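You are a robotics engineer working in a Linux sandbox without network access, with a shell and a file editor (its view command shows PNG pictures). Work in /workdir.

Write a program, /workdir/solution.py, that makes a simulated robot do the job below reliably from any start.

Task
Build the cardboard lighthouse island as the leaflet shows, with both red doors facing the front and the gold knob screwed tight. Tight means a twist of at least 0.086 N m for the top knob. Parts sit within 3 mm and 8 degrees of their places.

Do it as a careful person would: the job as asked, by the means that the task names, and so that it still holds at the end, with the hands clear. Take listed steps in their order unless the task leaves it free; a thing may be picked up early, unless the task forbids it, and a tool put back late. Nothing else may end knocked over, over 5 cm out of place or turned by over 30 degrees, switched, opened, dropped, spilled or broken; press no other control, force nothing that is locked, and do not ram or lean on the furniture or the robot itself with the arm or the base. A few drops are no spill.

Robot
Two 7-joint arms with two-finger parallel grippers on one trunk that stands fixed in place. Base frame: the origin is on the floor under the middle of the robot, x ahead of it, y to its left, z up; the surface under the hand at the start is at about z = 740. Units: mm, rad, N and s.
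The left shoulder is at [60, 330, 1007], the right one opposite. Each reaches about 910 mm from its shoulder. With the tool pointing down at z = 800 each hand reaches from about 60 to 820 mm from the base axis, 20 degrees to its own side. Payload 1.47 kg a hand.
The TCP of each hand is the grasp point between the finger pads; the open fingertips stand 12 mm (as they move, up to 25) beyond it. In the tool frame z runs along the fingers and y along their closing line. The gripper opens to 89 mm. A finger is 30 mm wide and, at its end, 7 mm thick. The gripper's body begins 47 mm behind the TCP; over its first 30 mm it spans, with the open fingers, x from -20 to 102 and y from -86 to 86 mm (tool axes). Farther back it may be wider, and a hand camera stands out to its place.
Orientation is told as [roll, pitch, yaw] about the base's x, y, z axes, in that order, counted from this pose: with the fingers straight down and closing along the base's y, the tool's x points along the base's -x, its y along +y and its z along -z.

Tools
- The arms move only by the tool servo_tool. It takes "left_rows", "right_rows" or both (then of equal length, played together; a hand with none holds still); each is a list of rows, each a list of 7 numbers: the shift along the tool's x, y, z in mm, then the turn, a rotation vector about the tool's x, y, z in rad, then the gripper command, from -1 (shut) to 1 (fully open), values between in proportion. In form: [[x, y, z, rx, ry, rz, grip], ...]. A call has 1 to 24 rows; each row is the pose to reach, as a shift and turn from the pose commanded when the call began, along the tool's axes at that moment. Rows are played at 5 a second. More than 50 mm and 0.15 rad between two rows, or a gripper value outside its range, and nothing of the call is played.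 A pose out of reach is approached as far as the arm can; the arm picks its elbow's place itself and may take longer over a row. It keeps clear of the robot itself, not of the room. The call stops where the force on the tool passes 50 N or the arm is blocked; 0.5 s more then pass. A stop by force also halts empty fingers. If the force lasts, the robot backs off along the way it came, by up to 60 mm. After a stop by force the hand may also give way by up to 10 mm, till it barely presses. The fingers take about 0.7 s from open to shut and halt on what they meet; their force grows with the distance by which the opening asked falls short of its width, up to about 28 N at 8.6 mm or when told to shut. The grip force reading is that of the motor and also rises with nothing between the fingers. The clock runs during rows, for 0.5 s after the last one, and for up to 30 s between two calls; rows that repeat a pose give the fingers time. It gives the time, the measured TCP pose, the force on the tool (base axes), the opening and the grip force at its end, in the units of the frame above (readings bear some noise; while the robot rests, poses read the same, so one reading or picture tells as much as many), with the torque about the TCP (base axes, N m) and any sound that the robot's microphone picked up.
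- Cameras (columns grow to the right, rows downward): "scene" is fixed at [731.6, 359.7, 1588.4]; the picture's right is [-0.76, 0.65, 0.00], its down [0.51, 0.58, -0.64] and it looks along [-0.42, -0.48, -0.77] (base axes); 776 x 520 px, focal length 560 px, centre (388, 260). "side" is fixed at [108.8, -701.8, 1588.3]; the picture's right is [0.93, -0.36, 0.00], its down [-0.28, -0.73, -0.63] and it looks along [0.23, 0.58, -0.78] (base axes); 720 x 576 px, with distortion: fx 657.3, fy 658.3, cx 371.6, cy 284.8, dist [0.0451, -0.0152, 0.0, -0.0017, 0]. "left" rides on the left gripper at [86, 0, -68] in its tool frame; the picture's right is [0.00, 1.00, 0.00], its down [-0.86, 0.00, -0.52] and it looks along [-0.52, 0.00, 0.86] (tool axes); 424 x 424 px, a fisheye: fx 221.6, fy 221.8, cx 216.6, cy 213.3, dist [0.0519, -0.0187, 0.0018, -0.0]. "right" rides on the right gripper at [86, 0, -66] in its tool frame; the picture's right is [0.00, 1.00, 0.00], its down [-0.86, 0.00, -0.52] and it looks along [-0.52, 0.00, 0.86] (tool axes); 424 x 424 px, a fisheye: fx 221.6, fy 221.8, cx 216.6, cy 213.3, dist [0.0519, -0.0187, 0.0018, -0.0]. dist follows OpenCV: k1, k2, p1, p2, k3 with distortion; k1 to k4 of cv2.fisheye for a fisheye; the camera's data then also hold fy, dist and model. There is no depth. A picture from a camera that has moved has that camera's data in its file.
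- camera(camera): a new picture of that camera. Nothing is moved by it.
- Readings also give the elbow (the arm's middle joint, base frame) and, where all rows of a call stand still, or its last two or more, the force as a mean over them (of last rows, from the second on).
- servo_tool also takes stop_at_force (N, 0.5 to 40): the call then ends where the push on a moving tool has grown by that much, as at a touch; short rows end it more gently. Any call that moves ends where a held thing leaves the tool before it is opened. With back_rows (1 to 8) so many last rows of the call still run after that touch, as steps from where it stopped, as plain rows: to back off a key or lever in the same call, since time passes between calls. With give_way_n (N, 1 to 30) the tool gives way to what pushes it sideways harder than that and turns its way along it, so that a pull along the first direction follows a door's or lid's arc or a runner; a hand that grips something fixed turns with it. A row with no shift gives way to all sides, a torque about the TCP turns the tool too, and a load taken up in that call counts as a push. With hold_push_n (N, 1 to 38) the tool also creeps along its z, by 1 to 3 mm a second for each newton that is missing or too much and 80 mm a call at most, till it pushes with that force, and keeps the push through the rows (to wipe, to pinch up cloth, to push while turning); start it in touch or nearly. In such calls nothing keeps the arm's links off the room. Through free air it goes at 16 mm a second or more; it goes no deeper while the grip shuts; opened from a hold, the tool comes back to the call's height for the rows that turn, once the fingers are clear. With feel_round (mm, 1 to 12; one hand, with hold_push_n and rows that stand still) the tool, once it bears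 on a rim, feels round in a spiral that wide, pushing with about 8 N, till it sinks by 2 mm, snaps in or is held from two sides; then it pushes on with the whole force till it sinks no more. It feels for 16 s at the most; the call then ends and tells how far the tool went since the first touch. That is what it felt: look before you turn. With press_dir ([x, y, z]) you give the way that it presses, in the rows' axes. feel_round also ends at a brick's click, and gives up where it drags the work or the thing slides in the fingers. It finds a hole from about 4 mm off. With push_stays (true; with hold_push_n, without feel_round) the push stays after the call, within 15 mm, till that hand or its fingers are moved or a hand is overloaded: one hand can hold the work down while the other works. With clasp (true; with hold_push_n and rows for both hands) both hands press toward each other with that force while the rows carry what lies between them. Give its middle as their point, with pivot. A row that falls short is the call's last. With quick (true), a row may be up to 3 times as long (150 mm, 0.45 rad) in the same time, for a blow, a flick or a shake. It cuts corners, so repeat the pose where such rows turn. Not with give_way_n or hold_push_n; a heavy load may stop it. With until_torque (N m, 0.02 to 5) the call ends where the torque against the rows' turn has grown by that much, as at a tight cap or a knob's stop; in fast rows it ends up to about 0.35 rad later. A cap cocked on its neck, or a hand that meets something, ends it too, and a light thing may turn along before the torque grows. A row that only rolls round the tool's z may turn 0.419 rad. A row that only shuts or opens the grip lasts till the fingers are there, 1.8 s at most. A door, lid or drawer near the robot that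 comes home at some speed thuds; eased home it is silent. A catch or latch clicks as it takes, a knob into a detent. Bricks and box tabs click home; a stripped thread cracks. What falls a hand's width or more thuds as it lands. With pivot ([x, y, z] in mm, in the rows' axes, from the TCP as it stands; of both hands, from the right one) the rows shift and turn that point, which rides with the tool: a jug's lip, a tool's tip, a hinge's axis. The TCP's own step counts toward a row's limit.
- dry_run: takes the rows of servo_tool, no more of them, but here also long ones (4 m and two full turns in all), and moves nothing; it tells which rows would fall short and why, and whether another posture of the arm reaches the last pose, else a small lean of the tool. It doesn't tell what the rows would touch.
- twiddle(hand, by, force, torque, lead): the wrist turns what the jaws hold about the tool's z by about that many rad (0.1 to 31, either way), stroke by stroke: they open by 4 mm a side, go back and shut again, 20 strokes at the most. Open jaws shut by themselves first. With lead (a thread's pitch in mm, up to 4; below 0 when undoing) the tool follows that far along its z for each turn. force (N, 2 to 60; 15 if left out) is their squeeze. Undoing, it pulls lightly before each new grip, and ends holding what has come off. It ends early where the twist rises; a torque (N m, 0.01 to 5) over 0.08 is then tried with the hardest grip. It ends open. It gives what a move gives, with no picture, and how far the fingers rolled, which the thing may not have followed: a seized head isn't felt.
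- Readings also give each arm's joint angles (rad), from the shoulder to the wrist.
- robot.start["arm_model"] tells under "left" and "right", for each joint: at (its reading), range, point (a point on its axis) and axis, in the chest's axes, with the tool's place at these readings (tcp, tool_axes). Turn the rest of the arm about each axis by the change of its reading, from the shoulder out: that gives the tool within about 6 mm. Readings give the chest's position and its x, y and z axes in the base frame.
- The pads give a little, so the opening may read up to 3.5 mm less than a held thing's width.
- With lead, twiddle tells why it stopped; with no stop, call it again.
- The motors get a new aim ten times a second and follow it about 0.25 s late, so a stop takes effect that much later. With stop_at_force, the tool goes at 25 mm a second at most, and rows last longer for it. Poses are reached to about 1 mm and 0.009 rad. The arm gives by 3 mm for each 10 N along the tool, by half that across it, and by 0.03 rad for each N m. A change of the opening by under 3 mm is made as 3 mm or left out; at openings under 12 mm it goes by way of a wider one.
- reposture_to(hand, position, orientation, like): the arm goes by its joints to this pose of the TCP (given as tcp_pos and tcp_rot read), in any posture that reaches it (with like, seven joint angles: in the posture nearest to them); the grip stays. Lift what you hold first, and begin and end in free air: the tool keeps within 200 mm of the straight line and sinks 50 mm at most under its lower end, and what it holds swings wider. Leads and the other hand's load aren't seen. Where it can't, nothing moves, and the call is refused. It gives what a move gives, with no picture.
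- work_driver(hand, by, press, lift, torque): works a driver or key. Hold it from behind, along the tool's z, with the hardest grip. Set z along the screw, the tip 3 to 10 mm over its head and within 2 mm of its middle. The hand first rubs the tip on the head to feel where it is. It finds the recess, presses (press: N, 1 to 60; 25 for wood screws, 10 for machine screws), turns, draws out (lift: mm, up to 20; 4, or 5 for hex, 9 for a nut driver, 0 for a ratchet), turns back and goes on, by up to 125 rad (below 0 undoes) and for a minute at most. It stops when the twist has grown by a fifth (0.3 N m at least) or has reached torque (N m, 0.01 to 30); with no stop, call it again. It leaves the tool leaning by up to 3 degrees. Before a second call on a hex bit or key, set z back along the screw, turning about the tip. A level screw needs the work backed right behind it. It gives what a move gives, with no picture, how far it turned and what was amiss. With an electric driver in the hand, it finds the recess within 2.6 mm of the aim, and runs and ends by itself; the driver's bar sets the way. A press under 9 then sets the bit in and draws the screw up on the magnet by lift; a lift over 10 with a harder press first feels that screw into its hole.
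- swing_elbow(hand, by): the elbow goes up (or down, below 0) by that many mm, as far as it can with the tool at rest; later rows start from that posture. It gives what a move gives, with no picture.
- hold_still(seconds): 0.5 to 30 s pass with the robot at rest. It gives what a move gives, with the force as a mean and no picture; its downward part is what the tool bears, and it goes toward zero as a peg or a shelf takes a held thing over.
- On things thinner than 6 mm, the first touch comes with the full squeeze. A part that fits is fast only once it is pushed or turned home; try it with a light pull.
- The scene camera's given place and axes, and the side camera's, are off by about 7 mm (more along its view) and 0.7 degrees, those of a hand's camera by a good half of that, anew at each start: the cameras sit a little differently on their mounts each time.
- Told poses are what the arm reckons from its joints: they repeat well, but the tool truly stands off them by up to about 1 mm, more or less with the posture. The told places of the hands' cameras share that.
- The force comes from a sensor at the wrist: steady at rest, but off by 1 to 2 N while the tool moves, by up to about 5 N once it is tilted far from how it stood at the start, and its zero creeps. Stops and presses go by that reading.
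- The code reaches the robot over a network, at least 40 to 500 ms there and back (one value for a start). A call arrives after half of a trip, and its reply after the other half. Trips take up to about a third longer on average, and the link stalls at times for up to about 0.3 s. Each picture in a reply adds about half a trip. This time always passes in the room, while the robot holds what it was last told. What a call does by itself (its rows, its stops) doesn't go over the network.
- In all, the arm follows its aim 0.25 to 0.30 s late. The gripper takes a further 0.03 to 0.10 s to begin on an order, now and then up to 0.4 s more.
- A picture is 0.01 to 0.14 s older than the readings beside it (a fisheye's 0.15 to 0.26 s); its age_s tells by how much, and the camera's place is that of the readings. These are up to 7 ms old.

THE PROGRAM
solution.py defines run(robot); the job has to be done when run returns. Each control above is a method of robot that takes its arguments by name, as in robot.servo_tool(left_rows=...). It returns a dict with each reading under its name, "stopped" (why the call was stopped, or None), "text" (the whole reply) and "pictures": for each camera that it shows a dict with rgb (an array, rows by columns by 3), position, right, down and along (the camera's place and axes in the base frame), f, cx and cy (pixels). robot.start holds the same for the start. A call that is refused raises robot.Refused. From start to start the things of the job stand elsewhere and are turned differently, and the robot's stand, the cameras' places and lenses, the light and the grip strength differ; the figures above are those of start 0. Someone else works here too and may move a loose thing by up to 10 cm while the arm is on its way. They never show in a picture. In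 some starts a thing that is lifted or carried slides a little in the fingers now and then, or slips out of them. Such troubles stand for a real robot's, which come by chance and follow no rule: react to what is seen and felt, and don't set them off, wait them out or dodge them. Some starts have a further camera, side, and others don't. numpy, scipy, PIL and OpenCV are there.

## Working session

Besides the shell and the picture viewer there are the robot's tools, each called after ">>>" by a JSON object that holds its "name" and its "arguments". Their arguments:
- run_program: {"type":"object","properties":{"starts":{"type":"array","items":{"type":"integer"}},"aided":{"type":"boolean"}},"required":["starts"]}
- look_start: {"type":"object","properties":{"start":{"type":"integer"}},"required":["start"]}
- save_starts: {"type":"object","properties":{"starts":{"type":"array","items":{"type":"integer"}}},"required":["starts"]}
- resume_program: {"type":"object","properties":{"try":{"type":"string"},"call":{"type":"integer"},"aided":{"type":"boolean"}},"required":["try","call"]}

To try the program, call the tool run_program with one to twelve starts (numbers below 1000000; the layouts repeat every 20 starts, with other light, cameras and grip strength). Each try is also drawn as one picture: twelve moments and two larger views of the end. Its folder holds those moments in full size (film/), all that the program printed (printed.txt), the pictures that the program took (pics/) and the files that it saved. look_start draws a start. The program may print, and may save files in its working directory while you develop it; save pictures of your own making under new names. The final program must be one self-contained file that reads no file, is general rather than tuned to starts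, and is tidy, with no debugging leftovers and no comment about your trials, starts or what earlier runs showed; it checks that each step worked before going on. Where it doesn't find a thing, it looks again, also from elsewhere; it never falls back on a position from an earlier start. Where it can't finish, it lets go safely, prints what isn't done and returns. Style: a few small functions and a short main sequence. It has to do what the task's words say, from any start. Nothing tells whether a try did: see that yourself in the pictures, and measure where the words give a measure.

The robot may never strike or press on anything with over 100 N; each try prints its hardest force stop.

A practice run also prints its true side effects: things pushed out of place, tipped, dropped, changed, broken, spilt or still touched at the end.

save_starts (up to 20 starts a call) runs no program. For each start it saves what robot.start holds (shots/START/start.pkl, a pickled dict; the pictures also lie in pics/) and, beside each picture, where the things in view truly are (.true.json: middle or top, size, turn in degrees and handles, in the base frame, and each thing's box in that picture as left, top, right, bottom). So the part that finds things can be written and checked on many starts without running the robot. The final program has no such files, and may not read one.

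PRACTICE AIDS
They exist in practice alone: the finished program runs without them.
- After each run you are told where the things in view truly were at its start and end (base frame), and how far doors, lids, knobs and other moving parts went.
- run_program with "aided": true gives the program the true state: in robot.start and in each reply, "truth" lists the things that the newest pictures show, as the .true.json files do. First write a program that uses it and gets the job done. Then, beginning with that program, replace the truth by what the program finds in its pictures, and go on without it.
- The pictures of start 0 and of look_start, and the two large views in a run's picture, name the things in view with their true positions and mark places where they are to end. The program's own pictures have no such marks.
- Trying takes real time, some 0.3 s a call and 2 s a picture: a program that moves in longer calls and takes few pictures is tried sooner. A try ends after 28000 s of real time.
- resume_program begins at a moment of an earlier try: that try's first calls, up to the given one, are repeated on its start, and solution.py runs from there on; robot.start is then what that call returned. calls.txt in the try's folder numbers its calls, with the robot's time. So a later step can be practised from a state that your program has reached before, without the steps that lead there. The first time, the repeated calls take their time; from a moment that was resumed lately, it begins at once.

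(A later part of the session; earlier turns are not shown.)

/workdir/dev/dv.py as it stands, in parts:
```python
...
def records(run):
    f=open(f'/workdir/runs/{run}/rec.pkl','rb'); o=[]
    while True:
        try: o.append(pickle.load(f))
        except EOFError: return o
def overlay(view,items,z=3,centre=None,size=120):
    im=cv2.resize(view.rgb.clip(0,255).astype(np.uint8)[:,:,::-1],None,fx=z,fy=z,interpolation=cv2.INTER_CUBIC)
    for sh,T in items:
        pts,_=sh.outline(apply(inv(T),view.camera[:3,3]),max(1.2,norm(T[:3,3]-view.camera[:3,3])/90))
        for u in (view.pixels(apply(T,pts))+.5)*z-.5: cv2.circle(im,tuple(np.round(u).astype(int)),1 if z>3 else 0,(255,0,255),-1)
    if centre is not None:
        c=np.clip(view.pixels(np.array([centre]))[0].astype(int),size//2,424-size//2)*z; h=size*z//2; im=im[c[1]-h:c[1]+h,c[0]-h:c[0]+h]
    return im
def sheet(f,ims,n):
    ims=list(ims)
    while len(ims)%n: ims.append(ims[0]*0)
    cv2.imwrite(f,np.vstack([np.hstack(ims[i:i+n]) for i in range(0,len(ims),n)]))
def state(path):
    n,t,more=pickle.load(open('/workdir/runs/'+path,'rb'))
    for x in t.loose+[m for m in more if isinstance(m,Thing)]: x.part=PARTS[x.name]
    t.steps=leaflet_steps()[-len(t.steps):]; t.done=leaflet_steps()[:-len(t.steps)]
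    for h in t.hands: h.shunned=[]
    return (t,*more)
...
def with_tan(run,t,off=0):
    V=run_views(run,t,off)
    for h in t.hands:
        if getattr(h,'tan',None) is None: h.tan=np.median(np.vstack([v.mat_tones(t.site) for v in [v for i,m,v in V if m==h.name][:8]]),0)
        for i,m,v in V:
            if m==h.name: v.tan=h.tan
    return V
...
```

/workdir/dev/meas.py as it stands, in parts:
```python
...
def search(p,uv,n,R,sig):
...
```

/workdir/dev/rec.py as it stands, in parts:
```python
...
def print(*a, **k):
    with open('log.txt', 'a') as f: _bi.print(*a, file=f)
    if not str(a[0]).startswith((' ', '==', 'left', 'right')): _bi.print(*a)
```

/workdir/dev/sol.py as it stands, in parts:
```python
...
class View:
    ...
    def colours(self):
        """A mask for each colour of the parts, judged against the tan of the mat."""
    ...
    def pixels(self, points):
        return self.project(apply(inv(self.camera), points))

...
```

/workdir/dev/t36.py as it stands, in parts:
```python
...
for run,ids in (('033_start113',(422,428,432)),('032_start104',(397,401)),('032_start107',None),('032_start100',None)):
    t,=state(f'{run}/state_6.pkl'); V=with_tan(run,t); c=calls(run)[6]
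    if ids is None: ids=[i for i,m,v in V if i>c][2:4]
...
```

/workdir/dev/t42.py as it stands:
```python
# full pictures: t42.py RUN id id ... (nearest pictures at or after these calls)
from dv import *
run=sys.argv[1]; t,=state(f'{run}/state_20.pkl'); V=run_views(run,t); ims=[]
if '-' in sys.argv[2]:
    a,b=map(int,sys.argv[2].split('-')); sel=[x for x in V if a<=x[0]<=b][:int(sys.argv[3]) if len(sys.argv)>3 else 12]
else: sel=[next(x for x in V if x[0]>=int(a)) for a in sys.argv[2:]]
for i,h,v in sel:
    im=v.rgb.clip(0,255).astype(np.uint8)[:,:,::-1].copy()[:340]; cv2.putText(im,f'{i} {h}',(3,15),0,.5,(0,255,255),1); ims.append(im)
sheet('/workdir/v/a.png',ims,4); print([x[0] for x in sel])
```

View /workdir/v/a.png

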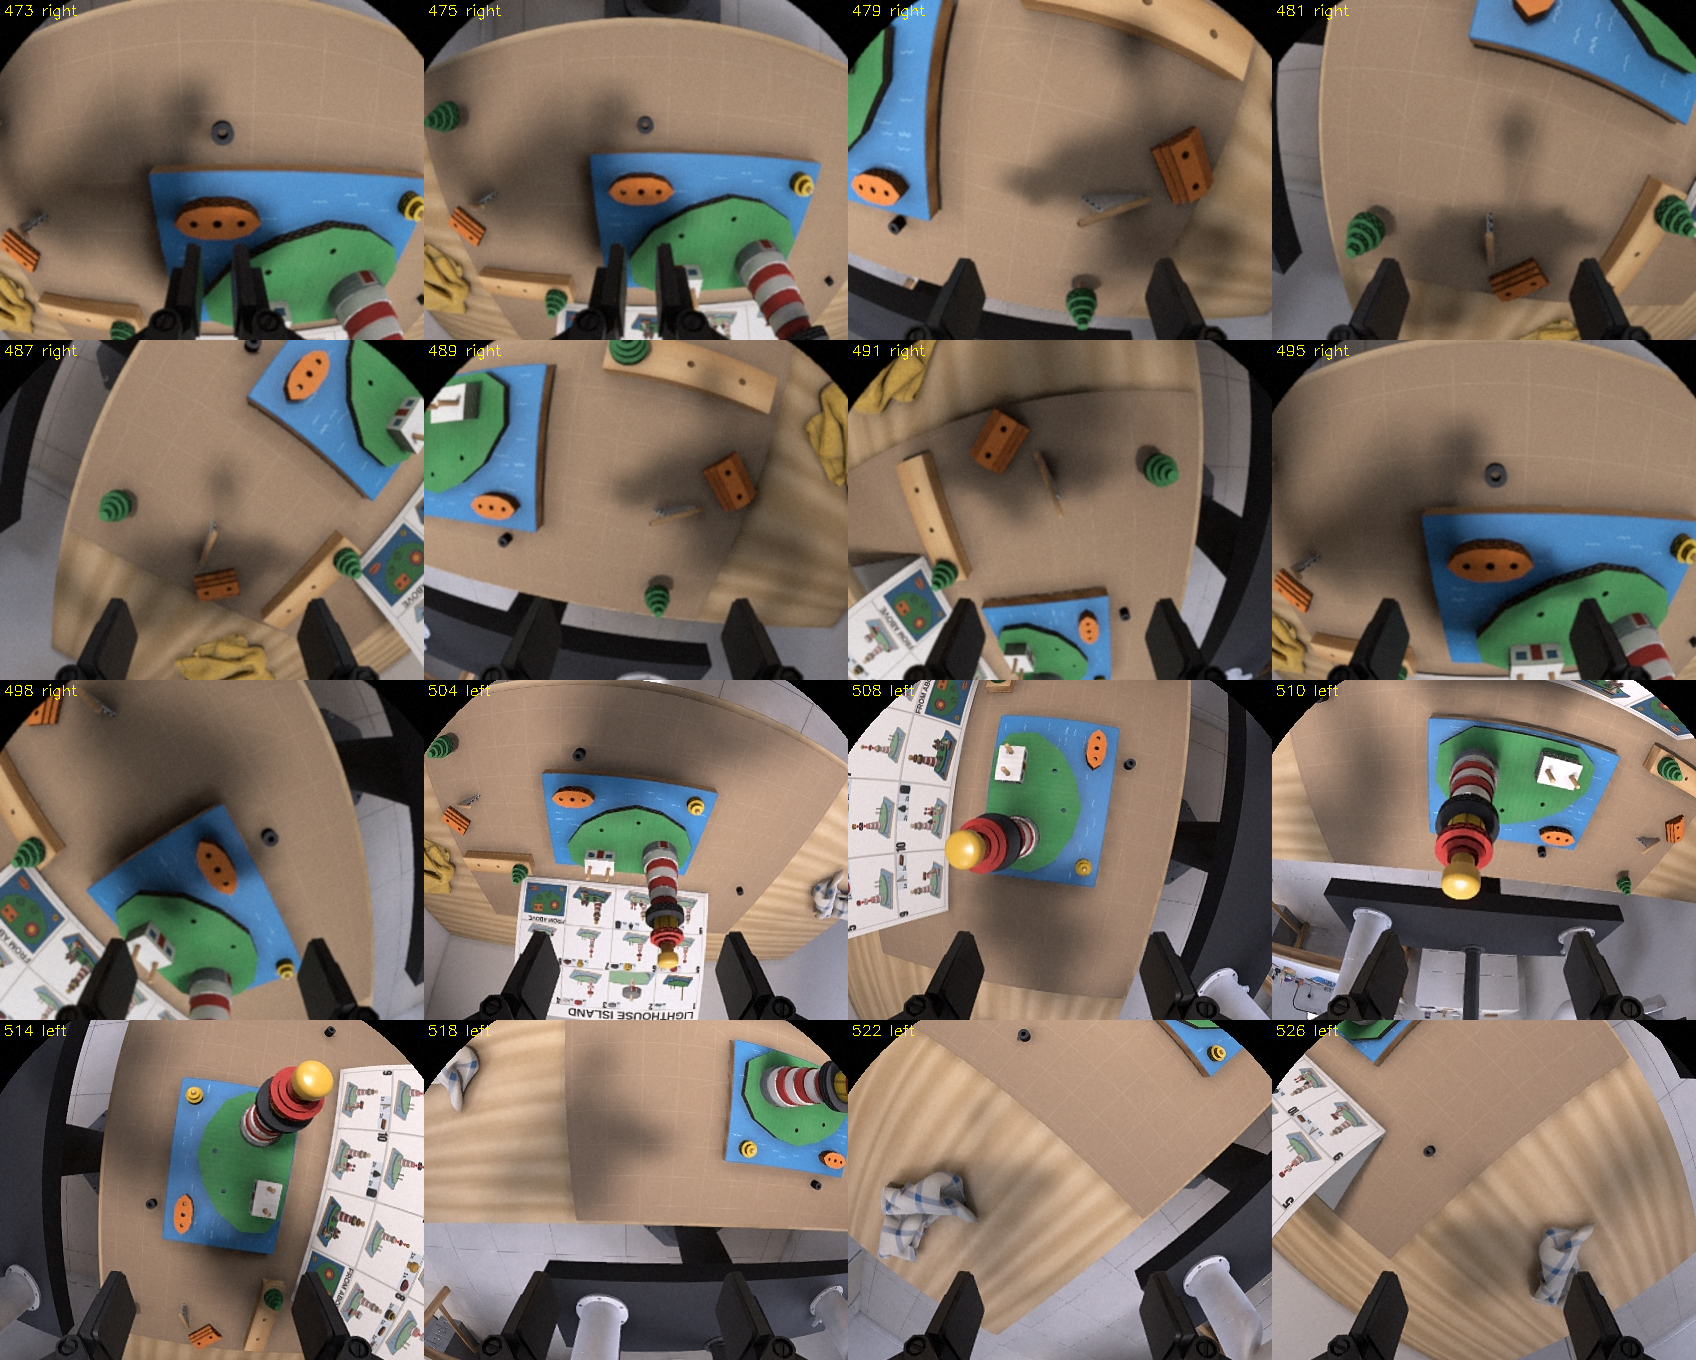

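```bash
cd /workdir/dev; python3 t42.py 036_start127 440-600 16; cp ../v/a.png ../v/b.png;  python3 t42.py 036_start129 452-520 8; sed -n '/== sail/,/== cottage roof/p' ../runs/036_start127/log.txt | grep -v "  board \|seated\|again [cf]" | cut -c1-170 | head -70
```

```text
[453, 455, 457, 460, 462, 466, 468, 474, 476, 478, 482, 485, 489, 491, 501, 503]
[466, 468, 470, 473, 475, 481, 485, 487]
== sail 432 1201
      again sail 0.54>0.45 [-0.24 -1.18  0.32]
   plan None right cost -0.1 match 0.45 lean 3 wound 89 [ 0.  0. 79.] [ 625.1 -375.3  799.5] tilt 3
      grip 6 6.1 26.0 [-0.4, 0.7, 0.2]
      weight 0.4
   DROP sail [ 514.51 -206.31  883.99] board [515.91 -51.71 748.95] None
Trouble with the sail: the sail slipped out.
      new fir tree 0.51 [ 539.31 -297.45  779.68] 1
      new sail 0.29 [ 548.61 -339.38  793.7 ] 2
      again sail 0.29>0.14 [ 0.07 -0.22 -0.03]
      new sail 0.48 [ 558.78 -347.85  749.97] 98
Trouble with the sail: the sail is no longer where it was.
      again sail 0.48>0.45 [ 0.24  0.03 -0.15]
      again sail 0.45>0.59 [0.35 1.73 0.95]
   drag right [ 559.37 -346.09  776.56] [-13.52 -32.65   0.  ] [0. 0. 0.]
Trouble with the sail: the sail had to be drawn into the open.
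      new sail 0.50 [ 545.98 -376.01  752.99] 95
      again sail 0.50>0.44 [ 1.35  1.45 -1.18]
   plan hand_over right cost 2.6 match 0.44 lean 2 wound 297 [-17.  -0.  19.] [ 547.3 -374.6  751.8] tilt 91
      grip 6 0.0 22.2 [-0.6, 0.1, 1.4]
Trouble with the sail: the fingers did not close on the sail.
Trouble with the sail: the right hand didn't arrive (stopped in row 3 (right hand): the held thing left the tool; the commanded pose is now the measured one).
      again sail 0.44>0.47 [ 1.13  0.96 -2.51]
   plan hand_over right cost 4.2 match 0.47 lean 17 wound 295 [-24.   0.  20.] [ 548.5 -373.6  749.3] tilt 94
      grip 6 0.0 22.6 [-0.1, 0.9, 1.9]
Trouble with the sail: the fingers did not close on the sail.
Trouble with the sail: the right hand didn't arrive (stopped in row 2 (right hand): the held thing left the tool; the commanded pose is now the measured one).
      again sail 0.47>0.55 [-0.17  1.25 -1.18]
   drag right [ 548.3  -372.35  774.18] [-32.65 -13.52   0.  ] [0. 0. 0.]
Trouble with the sail: the sail had to be drawn into the open.
      new sail 0.48 [ 513.41 -389.54  752.13] 93
      again sail 0.48>0.50 [ 1.11  1.86 -2.61]
   drag right [ 514.52 -387.68  775.35] [-35.34   0.     0.  ] [0. 0. 0.]
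Trouble with the sail: the sail had to be drawn into the open.
      new sail 0.49 [ 478.63 -389.5   751.99] 92
      again sail 0.49>0.52 [ 1.17  1.73 -2.22]
   drag right [ 479.8  -387.77  775.6 ] [35.34  0.    0.  ] [0. 0. 0.]
Trouble with the sail: the sail had to be drawn into the open.
      new sail 0.49 [ 509.74 -389.09  751.64] 89
      again sail 0.49>0.50 [ 1.19  1.81 -1.5 ]
   drag right [ 510.93 -387.28  775.99] [-35.34   0.     0.  ] [0. 0. 0.]
Trouble with the sail: the sail had to be drawn into the open.
      new sail 0.49 [ 474.79 -389.24  751.74] 92
      again sail 0.49>0.50 [ 1.5   1.98 -2.26]
   drag right [ 476.29 -387.26  775.34] [35.34  0.    0.  ] [0. 0. 0.]
Trouble with the sail: the sail had to be drawn into the open.
Stopping: the sail had to be drawn into the open. Not done: sail, cottage roof, fir tree, fir tree, chimney pot, chimney pot
```

View /workdir/v/b.png

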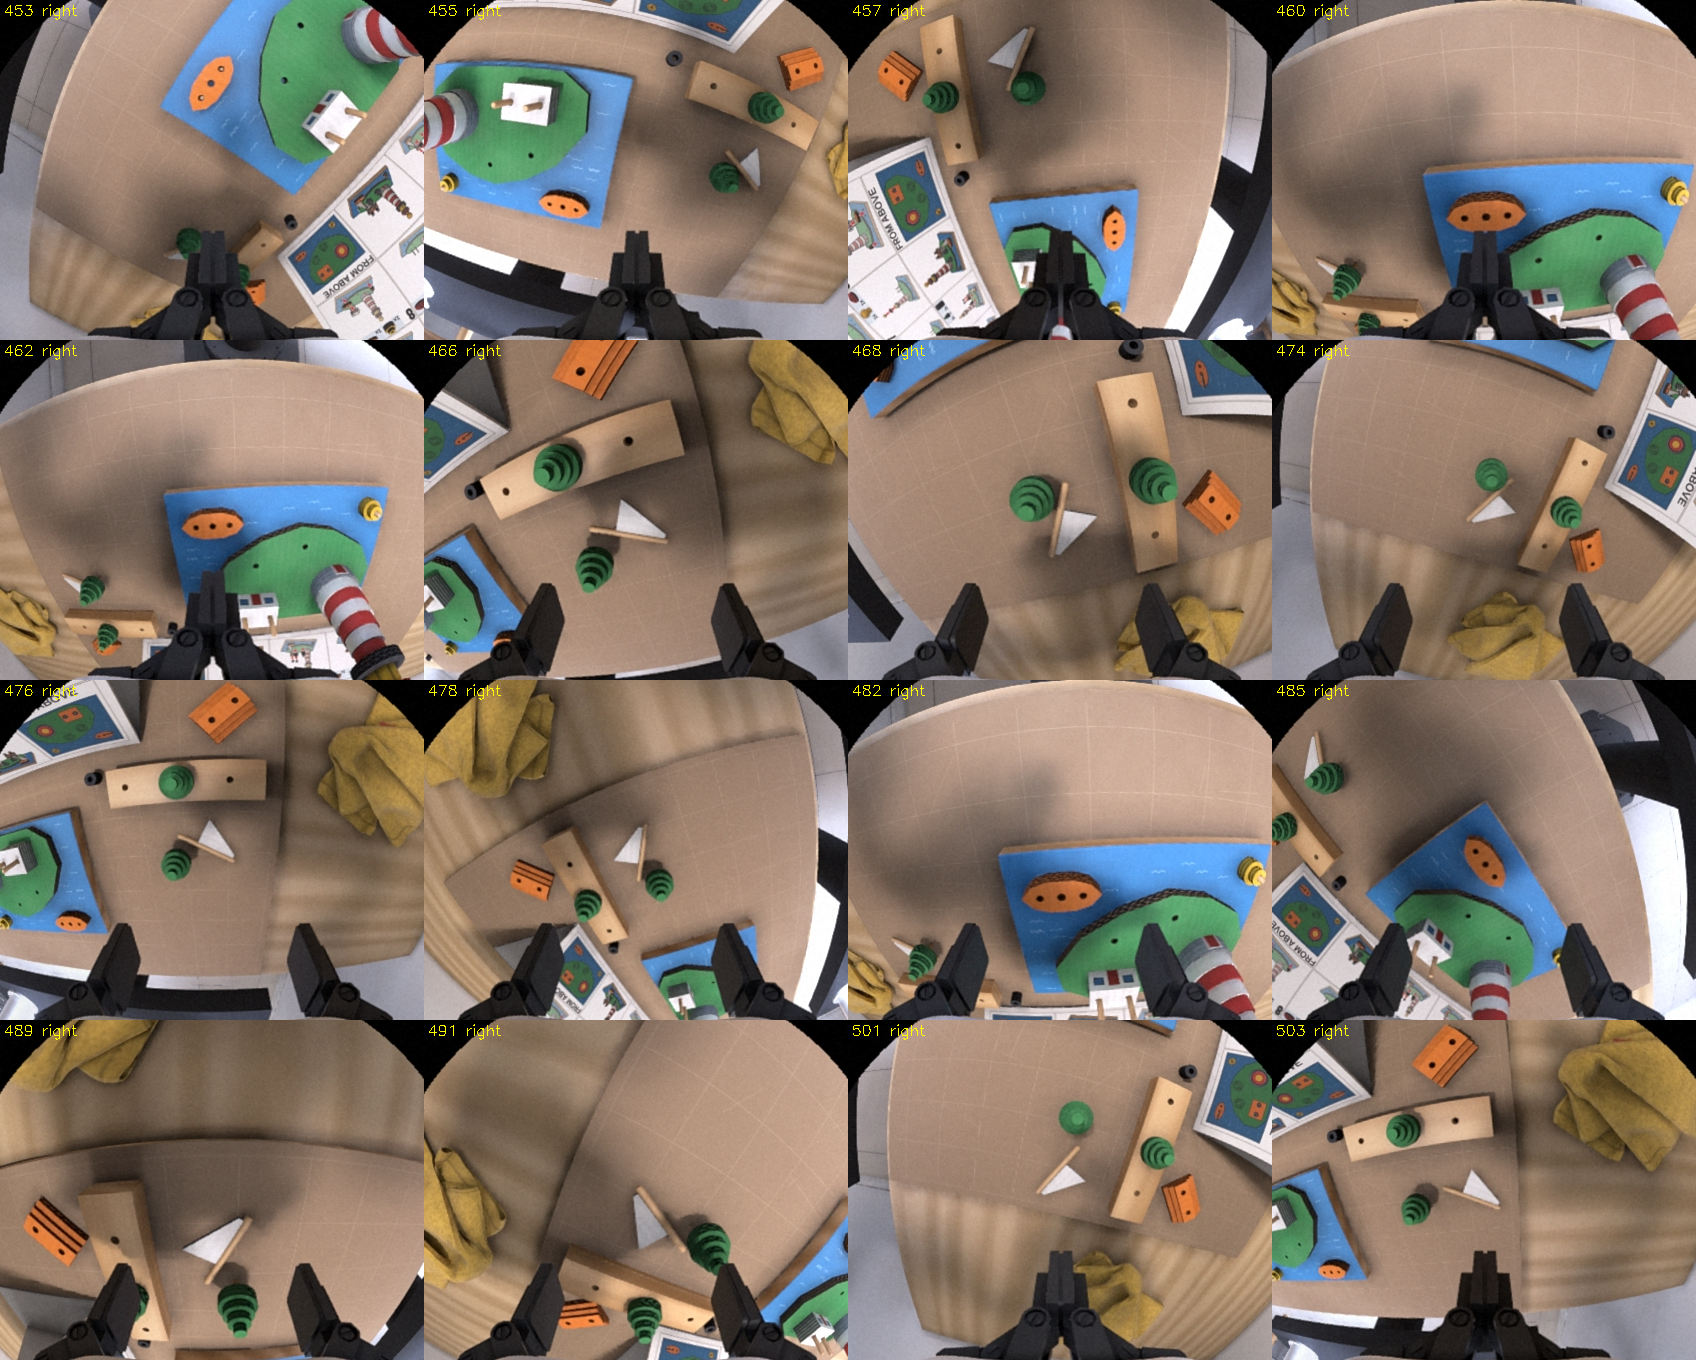

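View /workdir/v/a.png

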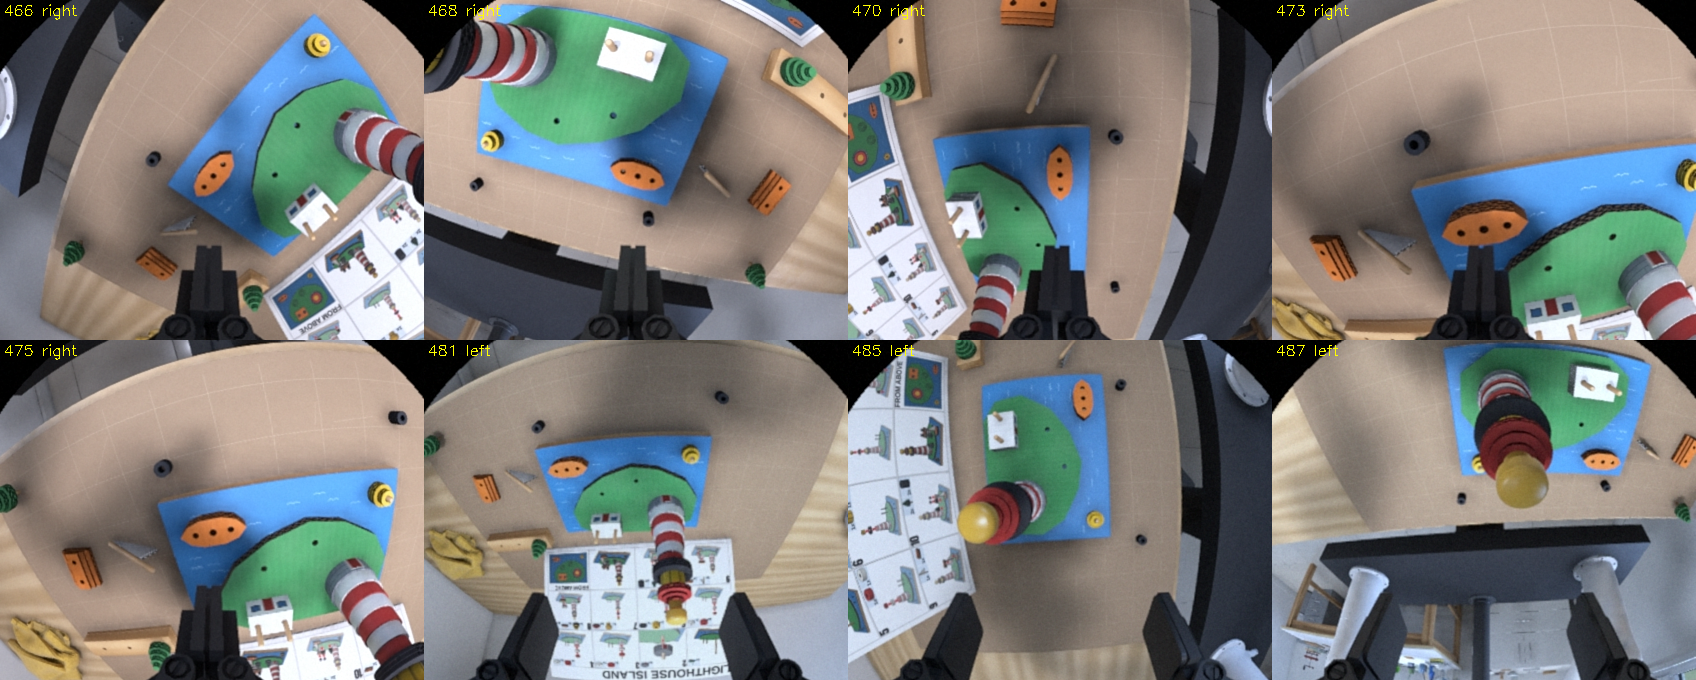

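```bash
cd /workdir/dev; python3 t42.py 036_start113 482 486 493 496 506 520 540 600 ; cp ../v/a.png ../v/b.png; sed -n '/== fir tree 468/,$p' ../runs/036_start113/log.txt | grep -v "  board \|seated\|again [c]" | cut -c1-170 | head -40; for s in 124 138; do echo "## $s"; sed -n '/== sail/,/== cottage roof/p' ../runs/036_start$s/log.txt | grep -v "  board \|seated\|again [cf]\|new [cf]" | cut -c1-150 | head -70; done
```

```text
[484, 486, 493, 507, 507, 530, 541, 601]
== fir tree 468 1216
      again fir tree 0.26>0.28 [-0.9  -0.05 -0.07]
      new fir tree 0.32 [471.86 -83.72 796.17] 1
   drag right [462.79 -88.96 843.23] [ -0.   -35.34   0.  ] [ 12.72 -22.03   0.  ]
Trouble with the fir tree: the fir tree had to be drawn into the open.
      new fir tree 0.38 [475.91 -84.95 796.03] 113
      again fir tree 0.38>0.37 [ 0.61  0.79 -1.08]
      new fir tree 0.37 [476.52 -84.16 794.95] 112
   drag right [ 476.52 -100.07  831.56] [ -0.   -35.34   0.  ] [40.69  0.    0.  ]
Trouble with the fir tree: the fir tree had to be drawn into the open.
      new fir tree 0.35 [475.47 -85.03 795.31] 118
      again fir tree 0.35>0.41 [-0.19  0.06 -0.25]
   drag right [480.52 -94.04 835.99] [ -0.   -35.34   0.  ] [22.03 12.72  0.  ]
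Trouble with the fir tree: the fir tree had to be drawn into the open.
      new fir tree 0.31 [475.16 -87.1  794.61] 117
      again fir tree 0.31>0.36 [ 0.62  0.95 -0.75]
      new fir tree 0.36 [475.78 -86.15 793.87] 116
   drag right [475.78 -96.63 834.75] [ -0.   -35.34   0.  ] [25.43 -0.    0.  ]
Trouble with the fir tree: the fir tree had to be drawn into the open.
      new fir tree 0.37 [474.47 -85.6  795.36] 116
      again fir tree 0.37>0.41 [ 1.21  1.03 -0.85]
   drag right [ 475.68 -100.48  832.57] [ -0.   -35.34   0.  ] [40.69 -0.    0.  ]
Trouble with the fir tree: the fir tree had to be drawn into the open.
      new fir tree 0.38 [474.82 -85.12 794.98] 117
      again fir tree 0.38>0.37 [ 1.16  0.87 -0.55]
      new fir tree 0.37 [475.99 -84.26 794.43] 114
   drag right [481.23 -93.33 834.89] [ -0.   -35.34   0.  ] [22.03 12.72  0.  ]
Trouble with the fir tree: the fir tree had to be drawn into the open.
      new fir tree 0.34 [475.12 -85.03 794.89] 117
      again fir tree 0.34>0.37 [ 0.98  0.3  -0.88]
      new fir tree 0.33 [473.86 -84.46 796.02] 1
   drag right [ 473.86 -100.37  839.54] [ -0.   -35.34   0.  ] [40.69  0.    0.  ]
Trouble with the fir tree: the fir tree had to be drawn into the open.
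      new fir tree 0.40 [474.93 -85.05 795.39] 113
      again fir tree 0.40>0.43 [ 0.1  -0.01 -1.47]
   drag right [465.96 -90.3  833.26] [ -0.   -35.34   0.  ] [ 12.72 -22.03   0.  ]
Trouble with the fir tree: the fir tree had to be drawn into the open.
      new fir tree 0.35 [477.68 -90.28 795.81] 114
      again fir tree 0.35>0.33 [ 0.74  0.62 -1.14]
      new fir tree 0.33 [478.42 -89.66 794.67] 117
## 124
== sail 403 1006
      again sail 0.53>0.42 [-0.22 -0.51 -0.24]
   plan None right cost -0.1 match 0.42 lean 3 wound 94 [ 0.  0. 79.] [ 625.3 -324.1  799.2] tilt 3
      grip 6 5.9 26.8 [-0.3, 0.0, -0.3]
      HEAVY 0.6
      weight 0.3
      held 0.62/0.62 [-0.3  0.6 -0.3  0.3 -0.5  0. ] 5.9
      push left 15.5 lowest -1.0 meets 15.6 [0.33 0.02] [0.9, 0.1, 3.0]
      held 0.68/0.68 [-0.1  0.1 -0.1  0.1 -0.2  0. ] 5.9
      stuck at 15.4 > 15.6 meets 15.6 [ 0.63 -0.62]
      push left 15.6 lowest -1.0 meets 15.6 [1.   1.13] [0.1, -0.3, 4.3]
      held 0.73/0.73 [ 0.2 -0.   0.2  0.  -0.   0. ] 5.9
      stuck at 15.6 > 15.6 meets 15.6 [1.57 1.2 ]
      push left 15.3 lowest -1.0 meets 15.6 [0.69 0.33] [0.3, -0.1, 4.7]
      held 0.73/0.73 [-0. -0. -0.  0.  0.  0.] 5.9
      stuck at 15.5 > 15.6 meets 15.6 [1.32 0.67]
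      push left 15.6 lowest -1.0 meets 15.6 [1.28 1.1 ] [0.3, 0.2, 5.8]
      held 0.69/0.69 [ 0.   0.   0.   0.2 -0.   0. ] 5.9
      stuck at 15.4 > 15.6 meets 15.6 [1.99 2.48]
      push left 15.7 lowest -1.0 meets 15.6 [1.1  0.27] [-0.2, -0.4, 6.4]
      held 0.72/0.72 [ 0.  -0.   0.  -0.1 -0.1  0. ] 5.9
      stuck at 15.8 > 15.6 meets 15.6 [0.54 0.85]
      push left 15.7 lowest -1.0 meets 15.6 [0.93 1.39] [-0.1, -0.7, 6.3]
      held 0.73/0.73 [-0.1  0.  -0.1  0.  -0.   0. ] 5.9
      stuck at 15.6 > 15.6 meets 15.6 [0.24 0.33]
      push left 15.5 lowest -1.0 meets 15.6 [1.48 1.45] [0.4, 0.0, 6.7]
      held 0.71/0.71 [ 0. -0.  0.  0.  0.  0.] 5.9
      stuck at 15.6 > 15.6 meets 15.6 [2.19 0.41]
      push left -0.1 lowest -1.0 meets 15.6 [0.52 0.04] [0.5, -0.7, 1.5]
Trouble with the sail: the sail is not at its place.
The boat is off its pegs.
      new boat 0.60 [441.67 -89.92 777.15] 0
      new sail 0.53 [ 481.61 -125.17  770.57] 96
      again boat 0.60>0.63 [ 0.55  0.01 -0.  ]
      again sail 0.53>0.67 [-1.    1.03 -4.02]
   plan None right cost 4.2 match 0.63 lean 0 wound 238 [ 9. -0. 32.] [442.2 -89.9 777.1] tilt 0
      grip 26 26.4 11.0 [0.7, -0.3, -0.5]
      held 0.57/0.65 [-1.   0.3  0.6  0.2 -0.4 -2.4] 26.4
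      push left 4.3 lowest -1.0 meets 11.6 [-0.34  0.1 ] [-1.5, -2.0, 4.1]
      held 0.67/0.67 [-0.4  0.2 -0.3 -0.4 -1.1  1.1] 26.1
      stuck at 5.1 > 5.3 meets 11.6 [-0.1  -0.02]
      push left 5.3 lowest -1.0 meets 11.6 [0.06 0.42] [-2.1, -2.0, 4.0]
      held 0.71/0.71 [-0.2  0.  -0.2 -0.4 -0.4  0.5] 26.1
      stuck at 5.2 > 5.4 meets 11.6 [ 0.17 -0.04]
Trouble with the sail: no hand reaches the sail.
      new sail 0.32 [ 486.03 -112.64  774.34] 96
      again sail 0.32>0.29 [-1.44  1.17 -1.13]
      new sail 0.45 [ 481.41 -124.22  772.64] 91
      again sail 0.45>0.49 [ 0.46  0.77 -0.35]
   drag right [ 481.86 -123.45  798.12] [35.34  0.    0.  ] [0. 0. 0.]
Trouble with the sail: the sail had to be drawn into the open.
      new sail 0.49 [ 515.96 -123.86  772.77] 89
      again sail 0.49>0.53 [0.15 0.39 0.11]
   drag right [ 516.11 -123.47  798.72] [ 13.52 -32.65   0.  ] [-0.  0.  0.]
Trouble with the sail: the sail had to be drawn into the open.
      new sail 0.28 [ 372.76 -337.15  777.56] 137
      again sail 0.28>0.02 [-0.37 -0.41 -0.22]
Trouble with the sail: the sail is no longer where it was.
      new sail 0.38 [ 511.52 -166.91  773.09] 82
      again sail 0.38>0.05 [ 1.13 -0.39  0.4 ]
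Trouble with the sail: the sail is no longer where it was.
      new sail 0.38 [ 526.17 -141.27  752.36] 114
      again sail 0.38>0.18 [1.33 0.27 2.69]
Trouble with the sail: the sail is no longer where it was.
      new sail 0.27 [ 515.   -134.89  776.27] 20
      again sail 0.27>0.09 [-0.06  0.8  -1.07]
Trouble with the sail: the sail is no longer where it was.
Trouble with the sail: the sail is nowhere to be seen.
      new sail 0.25 [592.76 495.12 770.09] 163
      again sail 0.25>0.06 [ 0.86 -0.85  1.41]
## 138
== sail 432 1068
      again sail 0.36>0.43 [ 0.3  -0.56  0.62]
   plan None right cost -0.1 match 0.43 lean 3 wound 83 [ 0.  0. 79.] [ 675.6 -424.5  799.5] tilt 3
      grip 6 6.0 27.2 [0.0, 0.1, 0.0]
      weight 0.2
   DROP sail [ 508.89 -179.57  881.15] board [ 566.91 -101.31  748.83] None
Trouble with the sail: the sail slipped out.
      new sail 0.40 [ 464.58 -232.82  768.02] 86
      again sail 0.40>0.38 [ 2.12  0.78 -1.15]
      new sail 0.38 [ 466.69 -232.04  766.87] 90
      again sail 0.38>0.31 [ 0.09 -0.25  0.33]
      new sail 0.31 [ 466.79 -232.29  767.2 ] 91
   drag right [ 466.79 -232.29  796.26] [-24.99 -24.99   0.  ] [-0.  0.  0.]
Trouble with the sail: the sail had to be drawn into the open.
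      new sail 0.32 [ 466.36 -225.43  765.43] 103
      again sail 0.32>0.31 [0.87 0.86 1.69]
      new sail 0.31 [ 467.23 -224.57  767.11] 109
      again sail 0.31>0.16 [-1.5   0.09 -1.94]
      new sail 0.26 [ 459.48 -210.81  758.09] 127
Trouble with the sail: the sail is no longer where it was.
      again sail 0.26>0.20 [-2.9   0.64 -3.07]
      new sail 0.38 [ 465.67 -228.55  764.54] 97
      again sail 0.38>0.47 [ 0.84 -0.48 -1.04]
      again sail 0.47>0.50 [-0.04 -1.27 -1.31]
   drag right [ 457.39 -235.54  787.82] [ -0.   -35.34   0.  ] [ 12.72 -22.03   0.  ]
Trouble with the sail: the sail had to be drawn into the open.
      new sail 0.36 [ 468.14 -232.18  761.32] 86
      again sail 0.36>0.35 [0.12 1.33 2.27]
      new sail 0.35 [ 468.27 -230.85  763.59] 91
   drag right [ 463.03 -239.93  788.69] [-24.99 -24.99   0.  ] [ 22.03 -12.72   0.  ]
Trouble with the sail: the sail had to be drawn into the open.
      new sail 0.46 [ 463.26 -232.4   752.23] 89
      again sail 0.46>0.44 [-0.91  1.41 -2.08]
Trouble with the sail: no hand reaches the sail.
      new sail 0.56 [ 463.   -231.97  752.63] 94
      again sail 0.56>0.60 [ 0.38  0.   -0.04]
      again sail 0.60>0.47 [ 0.  -0.3 -0.4]
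   plan hand_over right cost 5.8 match 0.47 lean 14 wound 277 [-24.   0.  20.] [ 463.4 -232.3  752.2] tilt 91
      grip 6 6.0 27.0 [0.3, 0.8, 1.1]
      held 0.41/0.41 [-0.7  0.4 -0.5 -0.   0.7  0.4] 6.0
      offered 0.21 [-0.43 -1.12  5.1 ] [45, 65] 166 209
      grip 6 6.3 27.4 [2.5, 0.9, 3.0]
      held 0.62/0.62 [0.9 0.5 0.9 0.4 0.4 0. ] 6.0
      push left 15.8 lowest -1.0 meets 15.6 [0.47 0.02] [-1.3, 1.6, 4.8]
      held 0.67/0.67 [ 0.3 -0.   0.3  0.2  0.2 -0. ] 6.0
      stuck at 15.5 > 15.6 meets 15.6 [0.02 0.97]
      push left -0.4 lowest -1.0 meets 15.6 [-0.33 -0.19] [-0.2, 0.2, 0.2]
== cottage roof 849 2253
```

View /workdir/v/b.png

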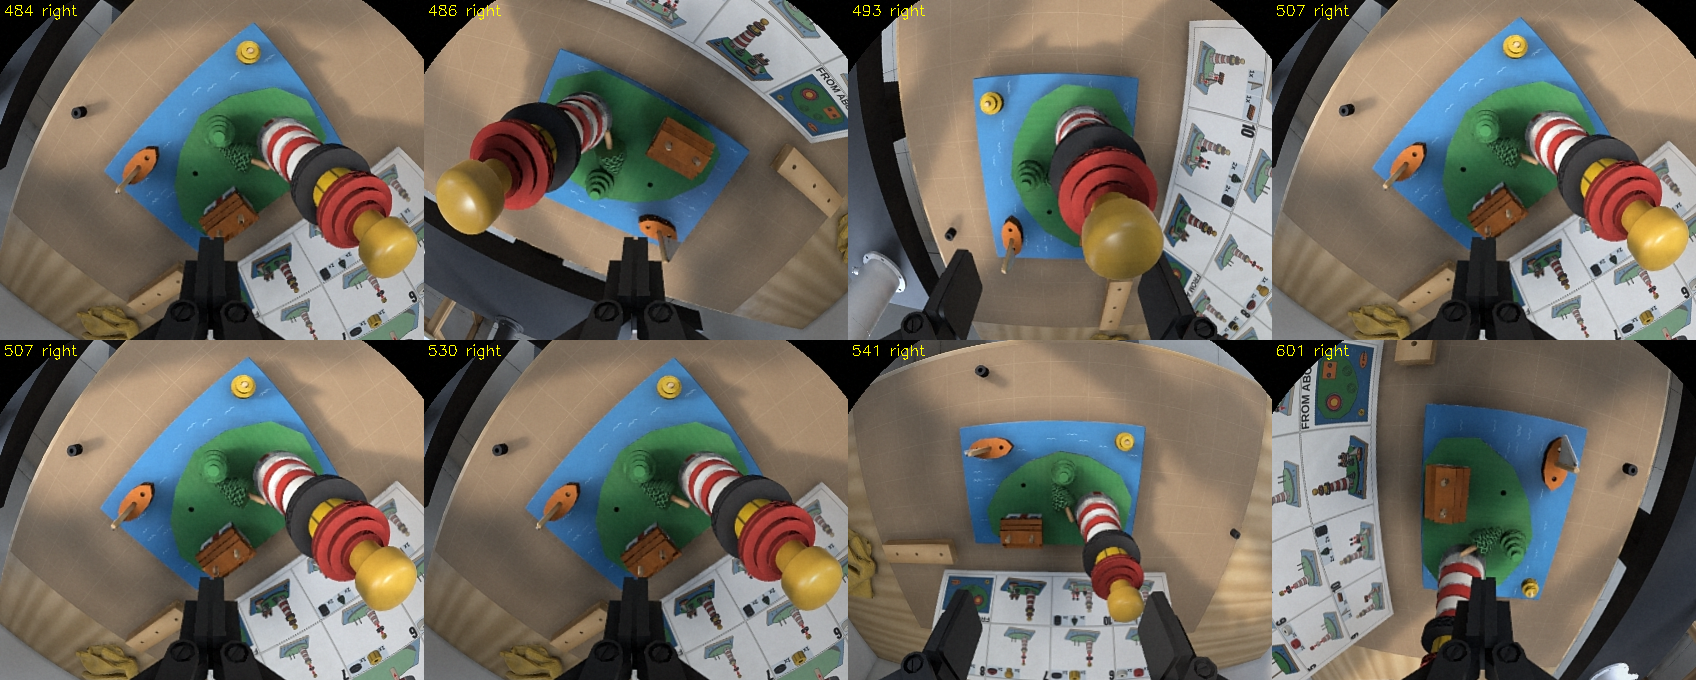

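```bash
cd /workdir/runs; python3 - <<'EOF'
import glob,re,numpy as np,collections
n=0;ev=[];carries=0
for f in sorted(glob.glob('0[23]*/log.txt')):
    if f<'022': continue
    L=open(f).read().splitlines(); n+=1
    carries+=sum(l.lstrip().startswith('grip') for l in L)
    for i,l in enumerate(L):
        if 'slipped out' in l and not any('DROP' in x for x in L[max(0,i-2):i]):
            name=re.search(r'the (.*?):',l).group(1)
            plan=next((x for x in L[i::-1] if 'plan ' in x),'')
            src=re.findall(r'\[(.*?)\]',plan)
            new=next((x for x in L[i:i+14] if 'new '+name in x),'')
            prev=L[i-1].split()[0]
            print(f[:-8],name,'| after',prev,'| from',src[-1] if src else '', '|',new.strip().replace('new '+name,''))
print(n,carries)
EOF
```

```text
025_start45 fir tree | after via | from  337.3 -524.3  754.8 |  0.52 [ 376.49 -447.82  763.56] 116
025_start53 sail | after via | from  573.7 -423.8  798.9 |  0.26 [ 439.97 -229.63  770.07] 90
027_start61 fir tree | after grip | from  639.7 -256.6  763.9 |  0.61 [ 449.05 -132.41  763.79] 114
027_start67 boat | after grip | from 619.3 139.3 757.  |  0.68 [ 459.68 -130.86  777.03] 0
027_start69 gold knob | after grip | from  320.2 -155.1  761.4 |  0.72 [ 447.5  -107.36  793.41] 0
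028_start80 gallery disc | after grip | from 269.5 184.4 754.7 |  0.73 [270.93 182.99 754.7 ] 0
028_start81 chimney pot | after grip | from 757.8 154.5 756.7 |  0.50 [714.21  68.45 756.73] 0
029_start67 small red drum | after grip | from  508.1 -224.1  756.9 |  0.79 [ 513.3  -148.44  782.8 ] 23
032_start101 large red drum | after grip | from  478.1 -329.1  756.9 |  0.68 [ 611.14 -104.66  788.93] 0
032_start102 middle white drum | after grip | from  551.5 -217.8  757.1 |  0.69 [549.86   5.9  798.21] 27
032_start103 cottage roof | after grip | from  660.8 -400.2  755.7 |  0.47 [ 580.36 -234.37  778.98] 102
032_start105 large white drum | after grip | from 451.5 211.2 756.7 |  0.79 [453.15 209.21 756.72] 0
032_start105 cottage roof | after grip | from  440.3 -394.8  755.8 |  0.60 [ 454.05 -268.45  755.66] 0
033_start109 large white drum | after grip | from 498.3 103.3 756.8 |  0.60 [499.14 102.68 756.79] 0
033_start109 gallery disc | after grip | from 441.4 179.  754.7 |  0.64 [441.73 178.96 754.76] 0
033_start111 fir tree | after grip | from  528.5 -373.6  754.4 |  0.60 [ 531.42 -172.42  762.78] 113
033_start111 chimney pot | after grip | from 593.2 141.7 756.7 |  0.57 [580.69 162.6  755.23] 89
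033_start112 fir tree | after weight | from  366.4 -497.2  778.8 |  0.63 [ 442.81 -333.47  762.99] 115
033_start114 boat | after grip | from 655.  279.1 757.2 |  0.63 [642.34 245.6  757.25] 0
033_start114 cottage | after grip | from  467.4 -277.8  761.2 |  0.70 [ 521.16 -212.92  761.21] 0
036_start122 cottage | after grip | from  455.  -226.9  760.9 |  0.51 [ 491.09 -169.47  760.9 ] 0
036_start136 cottage roof | after grip | from  444.2 -356.8  755.5 |  0.55 [ 445.29 -357.91  755.51] 0
036_start138 tower foot | after grip | from 505.5  90.7 758.9 |  0.77 [505.32  91.75 758.86] 0
71 1269
```

```bash
cd /workdir/dev; cat > t43.py <<'EOF'
# the calls round each drag
from dv import *
run=sys.argv[1]; R=[r for r in records(run) if not isinstance(r[2],str)]; n=0
for i,(k,kw,rep) in enumerate(R):
    if k=='servo_tool' and kw.get('hold_push_n')==4:
        h='left' if 'left_rows' in kw else 'right'
        if kw[h+'_rows'][-1][-1]>-0.99 or len(kw[h+'_rows'])<8: continue
        for j in (i-2,i-1,i):
            r=R[j][2]; print(j,R[j][0],r[h+'_tcp_pos'],r[h+'_ft_force'],r[h+'_torque'],(r['stopped'] or '')[:60])
        print(); n+=1
        if n>=int(sys.argv[2]): break
EOF
python3 t43.py 036_start113 6; python3 t43.py 036_start127 2; python3 t43.py 033_start111 2; sed -n '/== fir tree 421/,/== fir tree 468/p' ../runs/036_start113/log.txt | cut -c1-170
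```

```text
475 servo_tool [462.3, -88.7, 868.3] [0.2, -0.1, -0.1] [0.01, 0.01, 0.01] 
476 servo_tool [463.6, -88.9, 838.6] [0.4, 0.0, 0.0] [-0.01, 0.05, 0.01] 
477 servo_tool [463.7, -124.2, 821.4] [0.3, 0.2, -0.1] [-0.04, 0.04, 0.01] 

498 servo_tool [477.6, -101.9, 857.3] [0.1, 0.0, -0.1] [0.01, 0.0, 0.0] 
499 servo_tool [477.0, -100.8, 834.7] [0.1, -0.4, 0.5] [-0.03, 0.01, 0.01] stopped in row 14 (right hand): the force on the tool change
500 servo_tool [476.7, -136.0, 813.6] [0.1, 0.2, 0.0] [-0.03, 0.0, -0.01] 

521 servo_tool [480.6, -93.8, 861.3] [0.1, 0.0, 0.1] [-0.02, 0.0, 0.0] 
522 servo_tool [481.3, -94.4, 837.8] [-0.1, 0.1, 0.6] [0.0, -0.02, -0.01] stopped in row 15 (right hand): the force on the tool change
523 servo_tool [481.0, -130.3, 821.5] [-0.1, 0.3, 0.0] [-0.04, -0.03, 0.0] 

544 servo_tool [475.1, -97.3, 860.0] [0.2, 0.1, -0.2] [-0.01, 0.02, 0.01] 
545 servo_tool [475.8, -96.2, 837.7] [0.1, 0.2, 0.1] [-0.03, 0.01, -0.01] stopped in row 14 (right hand): the force on the tool change
546 servo_tool [475.3, -131.4, 817.8] [0.3, 0.0, -0.1] [0.0, 0.03, 0.01] 

566 servo_tool [475.9, -99.7, 856.3] [0.5, 0.2, -0.2] [0.01, 0.05, 0.04] 
567 servo_tool [476.2, -100.0, 835.8] [0.2, -0.2, 0.0] [0.02, 0.02, 0.01] stopped in row 13 (right hand): the force on the tool change
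568 servo_tool [476.1, -135.8, 815.7] [0.5, 0.1, -0.1] [0.0, 0.04, 0.03] 

588 servo_tool [481.4, -92.8, 860.0] [0.3, 0.2, 0.0] [-0.03, 0.02, 0.0] 
589 servo_tool [482.1, -93.1, 838.2] [0.2, 0.1, 0.6] [-0.01, 0.01, 0.0] stopped in row 13 (right hand): the force on the tool change
590 servo_tool [481.7, -128.7, 820.8] [0.6, 0.2, 0.2] [-0.01, 0.06, 0.03] 

492 servo_tool [558.6, -345.8, 801.2] [-0.4, 0.6, -0.3] [-0.09, -0.07, 0.02] 
493 servo_tool [560.0, -345.4, 778.0] [-0.5, 0.5, 0.0] [-0.08, -0.08, 0.02] stopped in row 13 (right hand): the force on the tool change
494 servo_tool [546.7, -376.9, 778.1] [-1.0, 2.3, 5.4] [0.03, -0.03, -0.01] 

555 servo_tool [548.3, -372.2, 799.2] [-0.3, 0.5, -0.3] [-0.09, -0.07, 0.01] 
556 servo_tool [547.8, -372.0, 778.9] [0.0, 0.8, -0.3] [-0.14, -0.04, 0.0] stopped in row 13 (right hand): the force on the tool change
557 servo_tool [517.3, -384.8, 778.5] [1.6, 1.9, 4.0] [-0.09, -0.05, -0.02] 

550 servo_tool [579.9, 162.5, 812.4] [0.2, 0.5, -0.3] [-0.1, 0.03, 0.0] 
551 servo_tool [581.6, 161.9, 787.9] [0.0, 0.3, 0.6] [-0.12, 0.0, 0.01] stopped in row 15 (left hand): the force on the tool changed
552 servo_tool [567.5, 194.7, 784.8] [0.2, 0.4, -0.5] [-0.09, 0.01, 0.0] 

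== fir tree 421 1088
      again fir tree 0.65>0.56 [ 0.33 -0.12  0.  ]
   plan hand_over right cost 9.8 match 0.56 lean 49 wound 224 [-1.  0. 25.] [ 601.6 -219.6  764.2] tilt 114
      grip 6 6.0 22.2 [0.5, -0.3, 0.1]
   DROP fir tree [ 404.84  -78.4  1017.59] board [ 465.12 -104.51  749.01] None
Trouble with the fir tree: the fir tree slipped out.
      again chimney pot 0.54>0.60 [ 0.09  0.03 -0.  ]
      new fir tree 0.26 [475.18 -82.23 795.72] 1
      board 0.72 n 1415 [ 0.4  -0.13  0.12] [ 2.85 -0.2   1.12]
      seated 0.02 [-0.17  0.48 -1.39] [ 1.06  3.54 -0.23]
      again fir tree 0.68>0.73 [ 0.04  0.01 -1.43]
   plan None right cost 0.7 match 0.73 lean 8 wound 180 [-5.  0. 43.] [ 478.  -421.5  779.8] tilt 0
      grip 32 31.2 6.6 [0.1, 0.3, 0.3]
      weight 0.2
      held 0.46/0.46 [-0.2  0.3 -0.3  0.3  0.1 -0. ] 31.2
      board 0.71 n 987 [-0.38  0.34  0.31] [ 4.33 -1.68  1.05]
      push left -0.0 lowest -1.0 meets 11.6 [1.01 0.21] [-1.1, -0.6, 3.2]
      board 0.70 n 1188 [0.28 0.2  0.13] [ 5.16 -1.83  0.51]
      seated 0.36 [ 0.57 -0.29  0.35] [-0.46 -0.65 -0.96]
== fir tree 468 1216
```

```bash
cd /workdir/dev; cat > t44.py <<'EOF'
# zoom + mask: t44.py RUN colour x y ids...
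from dv import *
run,colour=sys.argv[1:3]; t,=state(f'{run}/state_6.pkl'); V=with_tan(run,t); p=np.array([float(sys.argv[3]),float(sys.argv[4]),770]); ims=[];ms=[]
for i,h,v in V:
    if str(i) in sys.argv[5:]:
        im=overlay(v,[],3,p,90); c=np.clip(v.pixels(np.array([p]))[0].astype(int),45,424-45)
        m=cv2.resize(v.colours[colour][c[1]-45:c[1]+45,c[0]-45:c[0]+45],None,fx=3,fy=3,interpolation=cv2.INTER_NEAREST)
        cv2.putText(im,str(i),(3,15),0,.5,(0,255,255),1); ims.append(im); m2=im.copy(); m2[m>0]=(255,0,255); ms.append(m2)
sheet('/workdir/v/a.png',ims+ms,len(ims))
EOF
python3 t44.py 036_start122 cream 480 -295 479 481 487 489 491 510; cp ../v/a.png ../v/b.png; python3 t44.py 036_start129 cream 425 -320 466 468 470 473 475 481; python3 -c "
import cv2,numpy as np
cv2.imwrite('/workdir/v/a.png',np.vstack([cv2.imread('/workdir/v/b.png'),cv2.imread('/workdir/v/a.png')]))"
```

```text
(no output)
```

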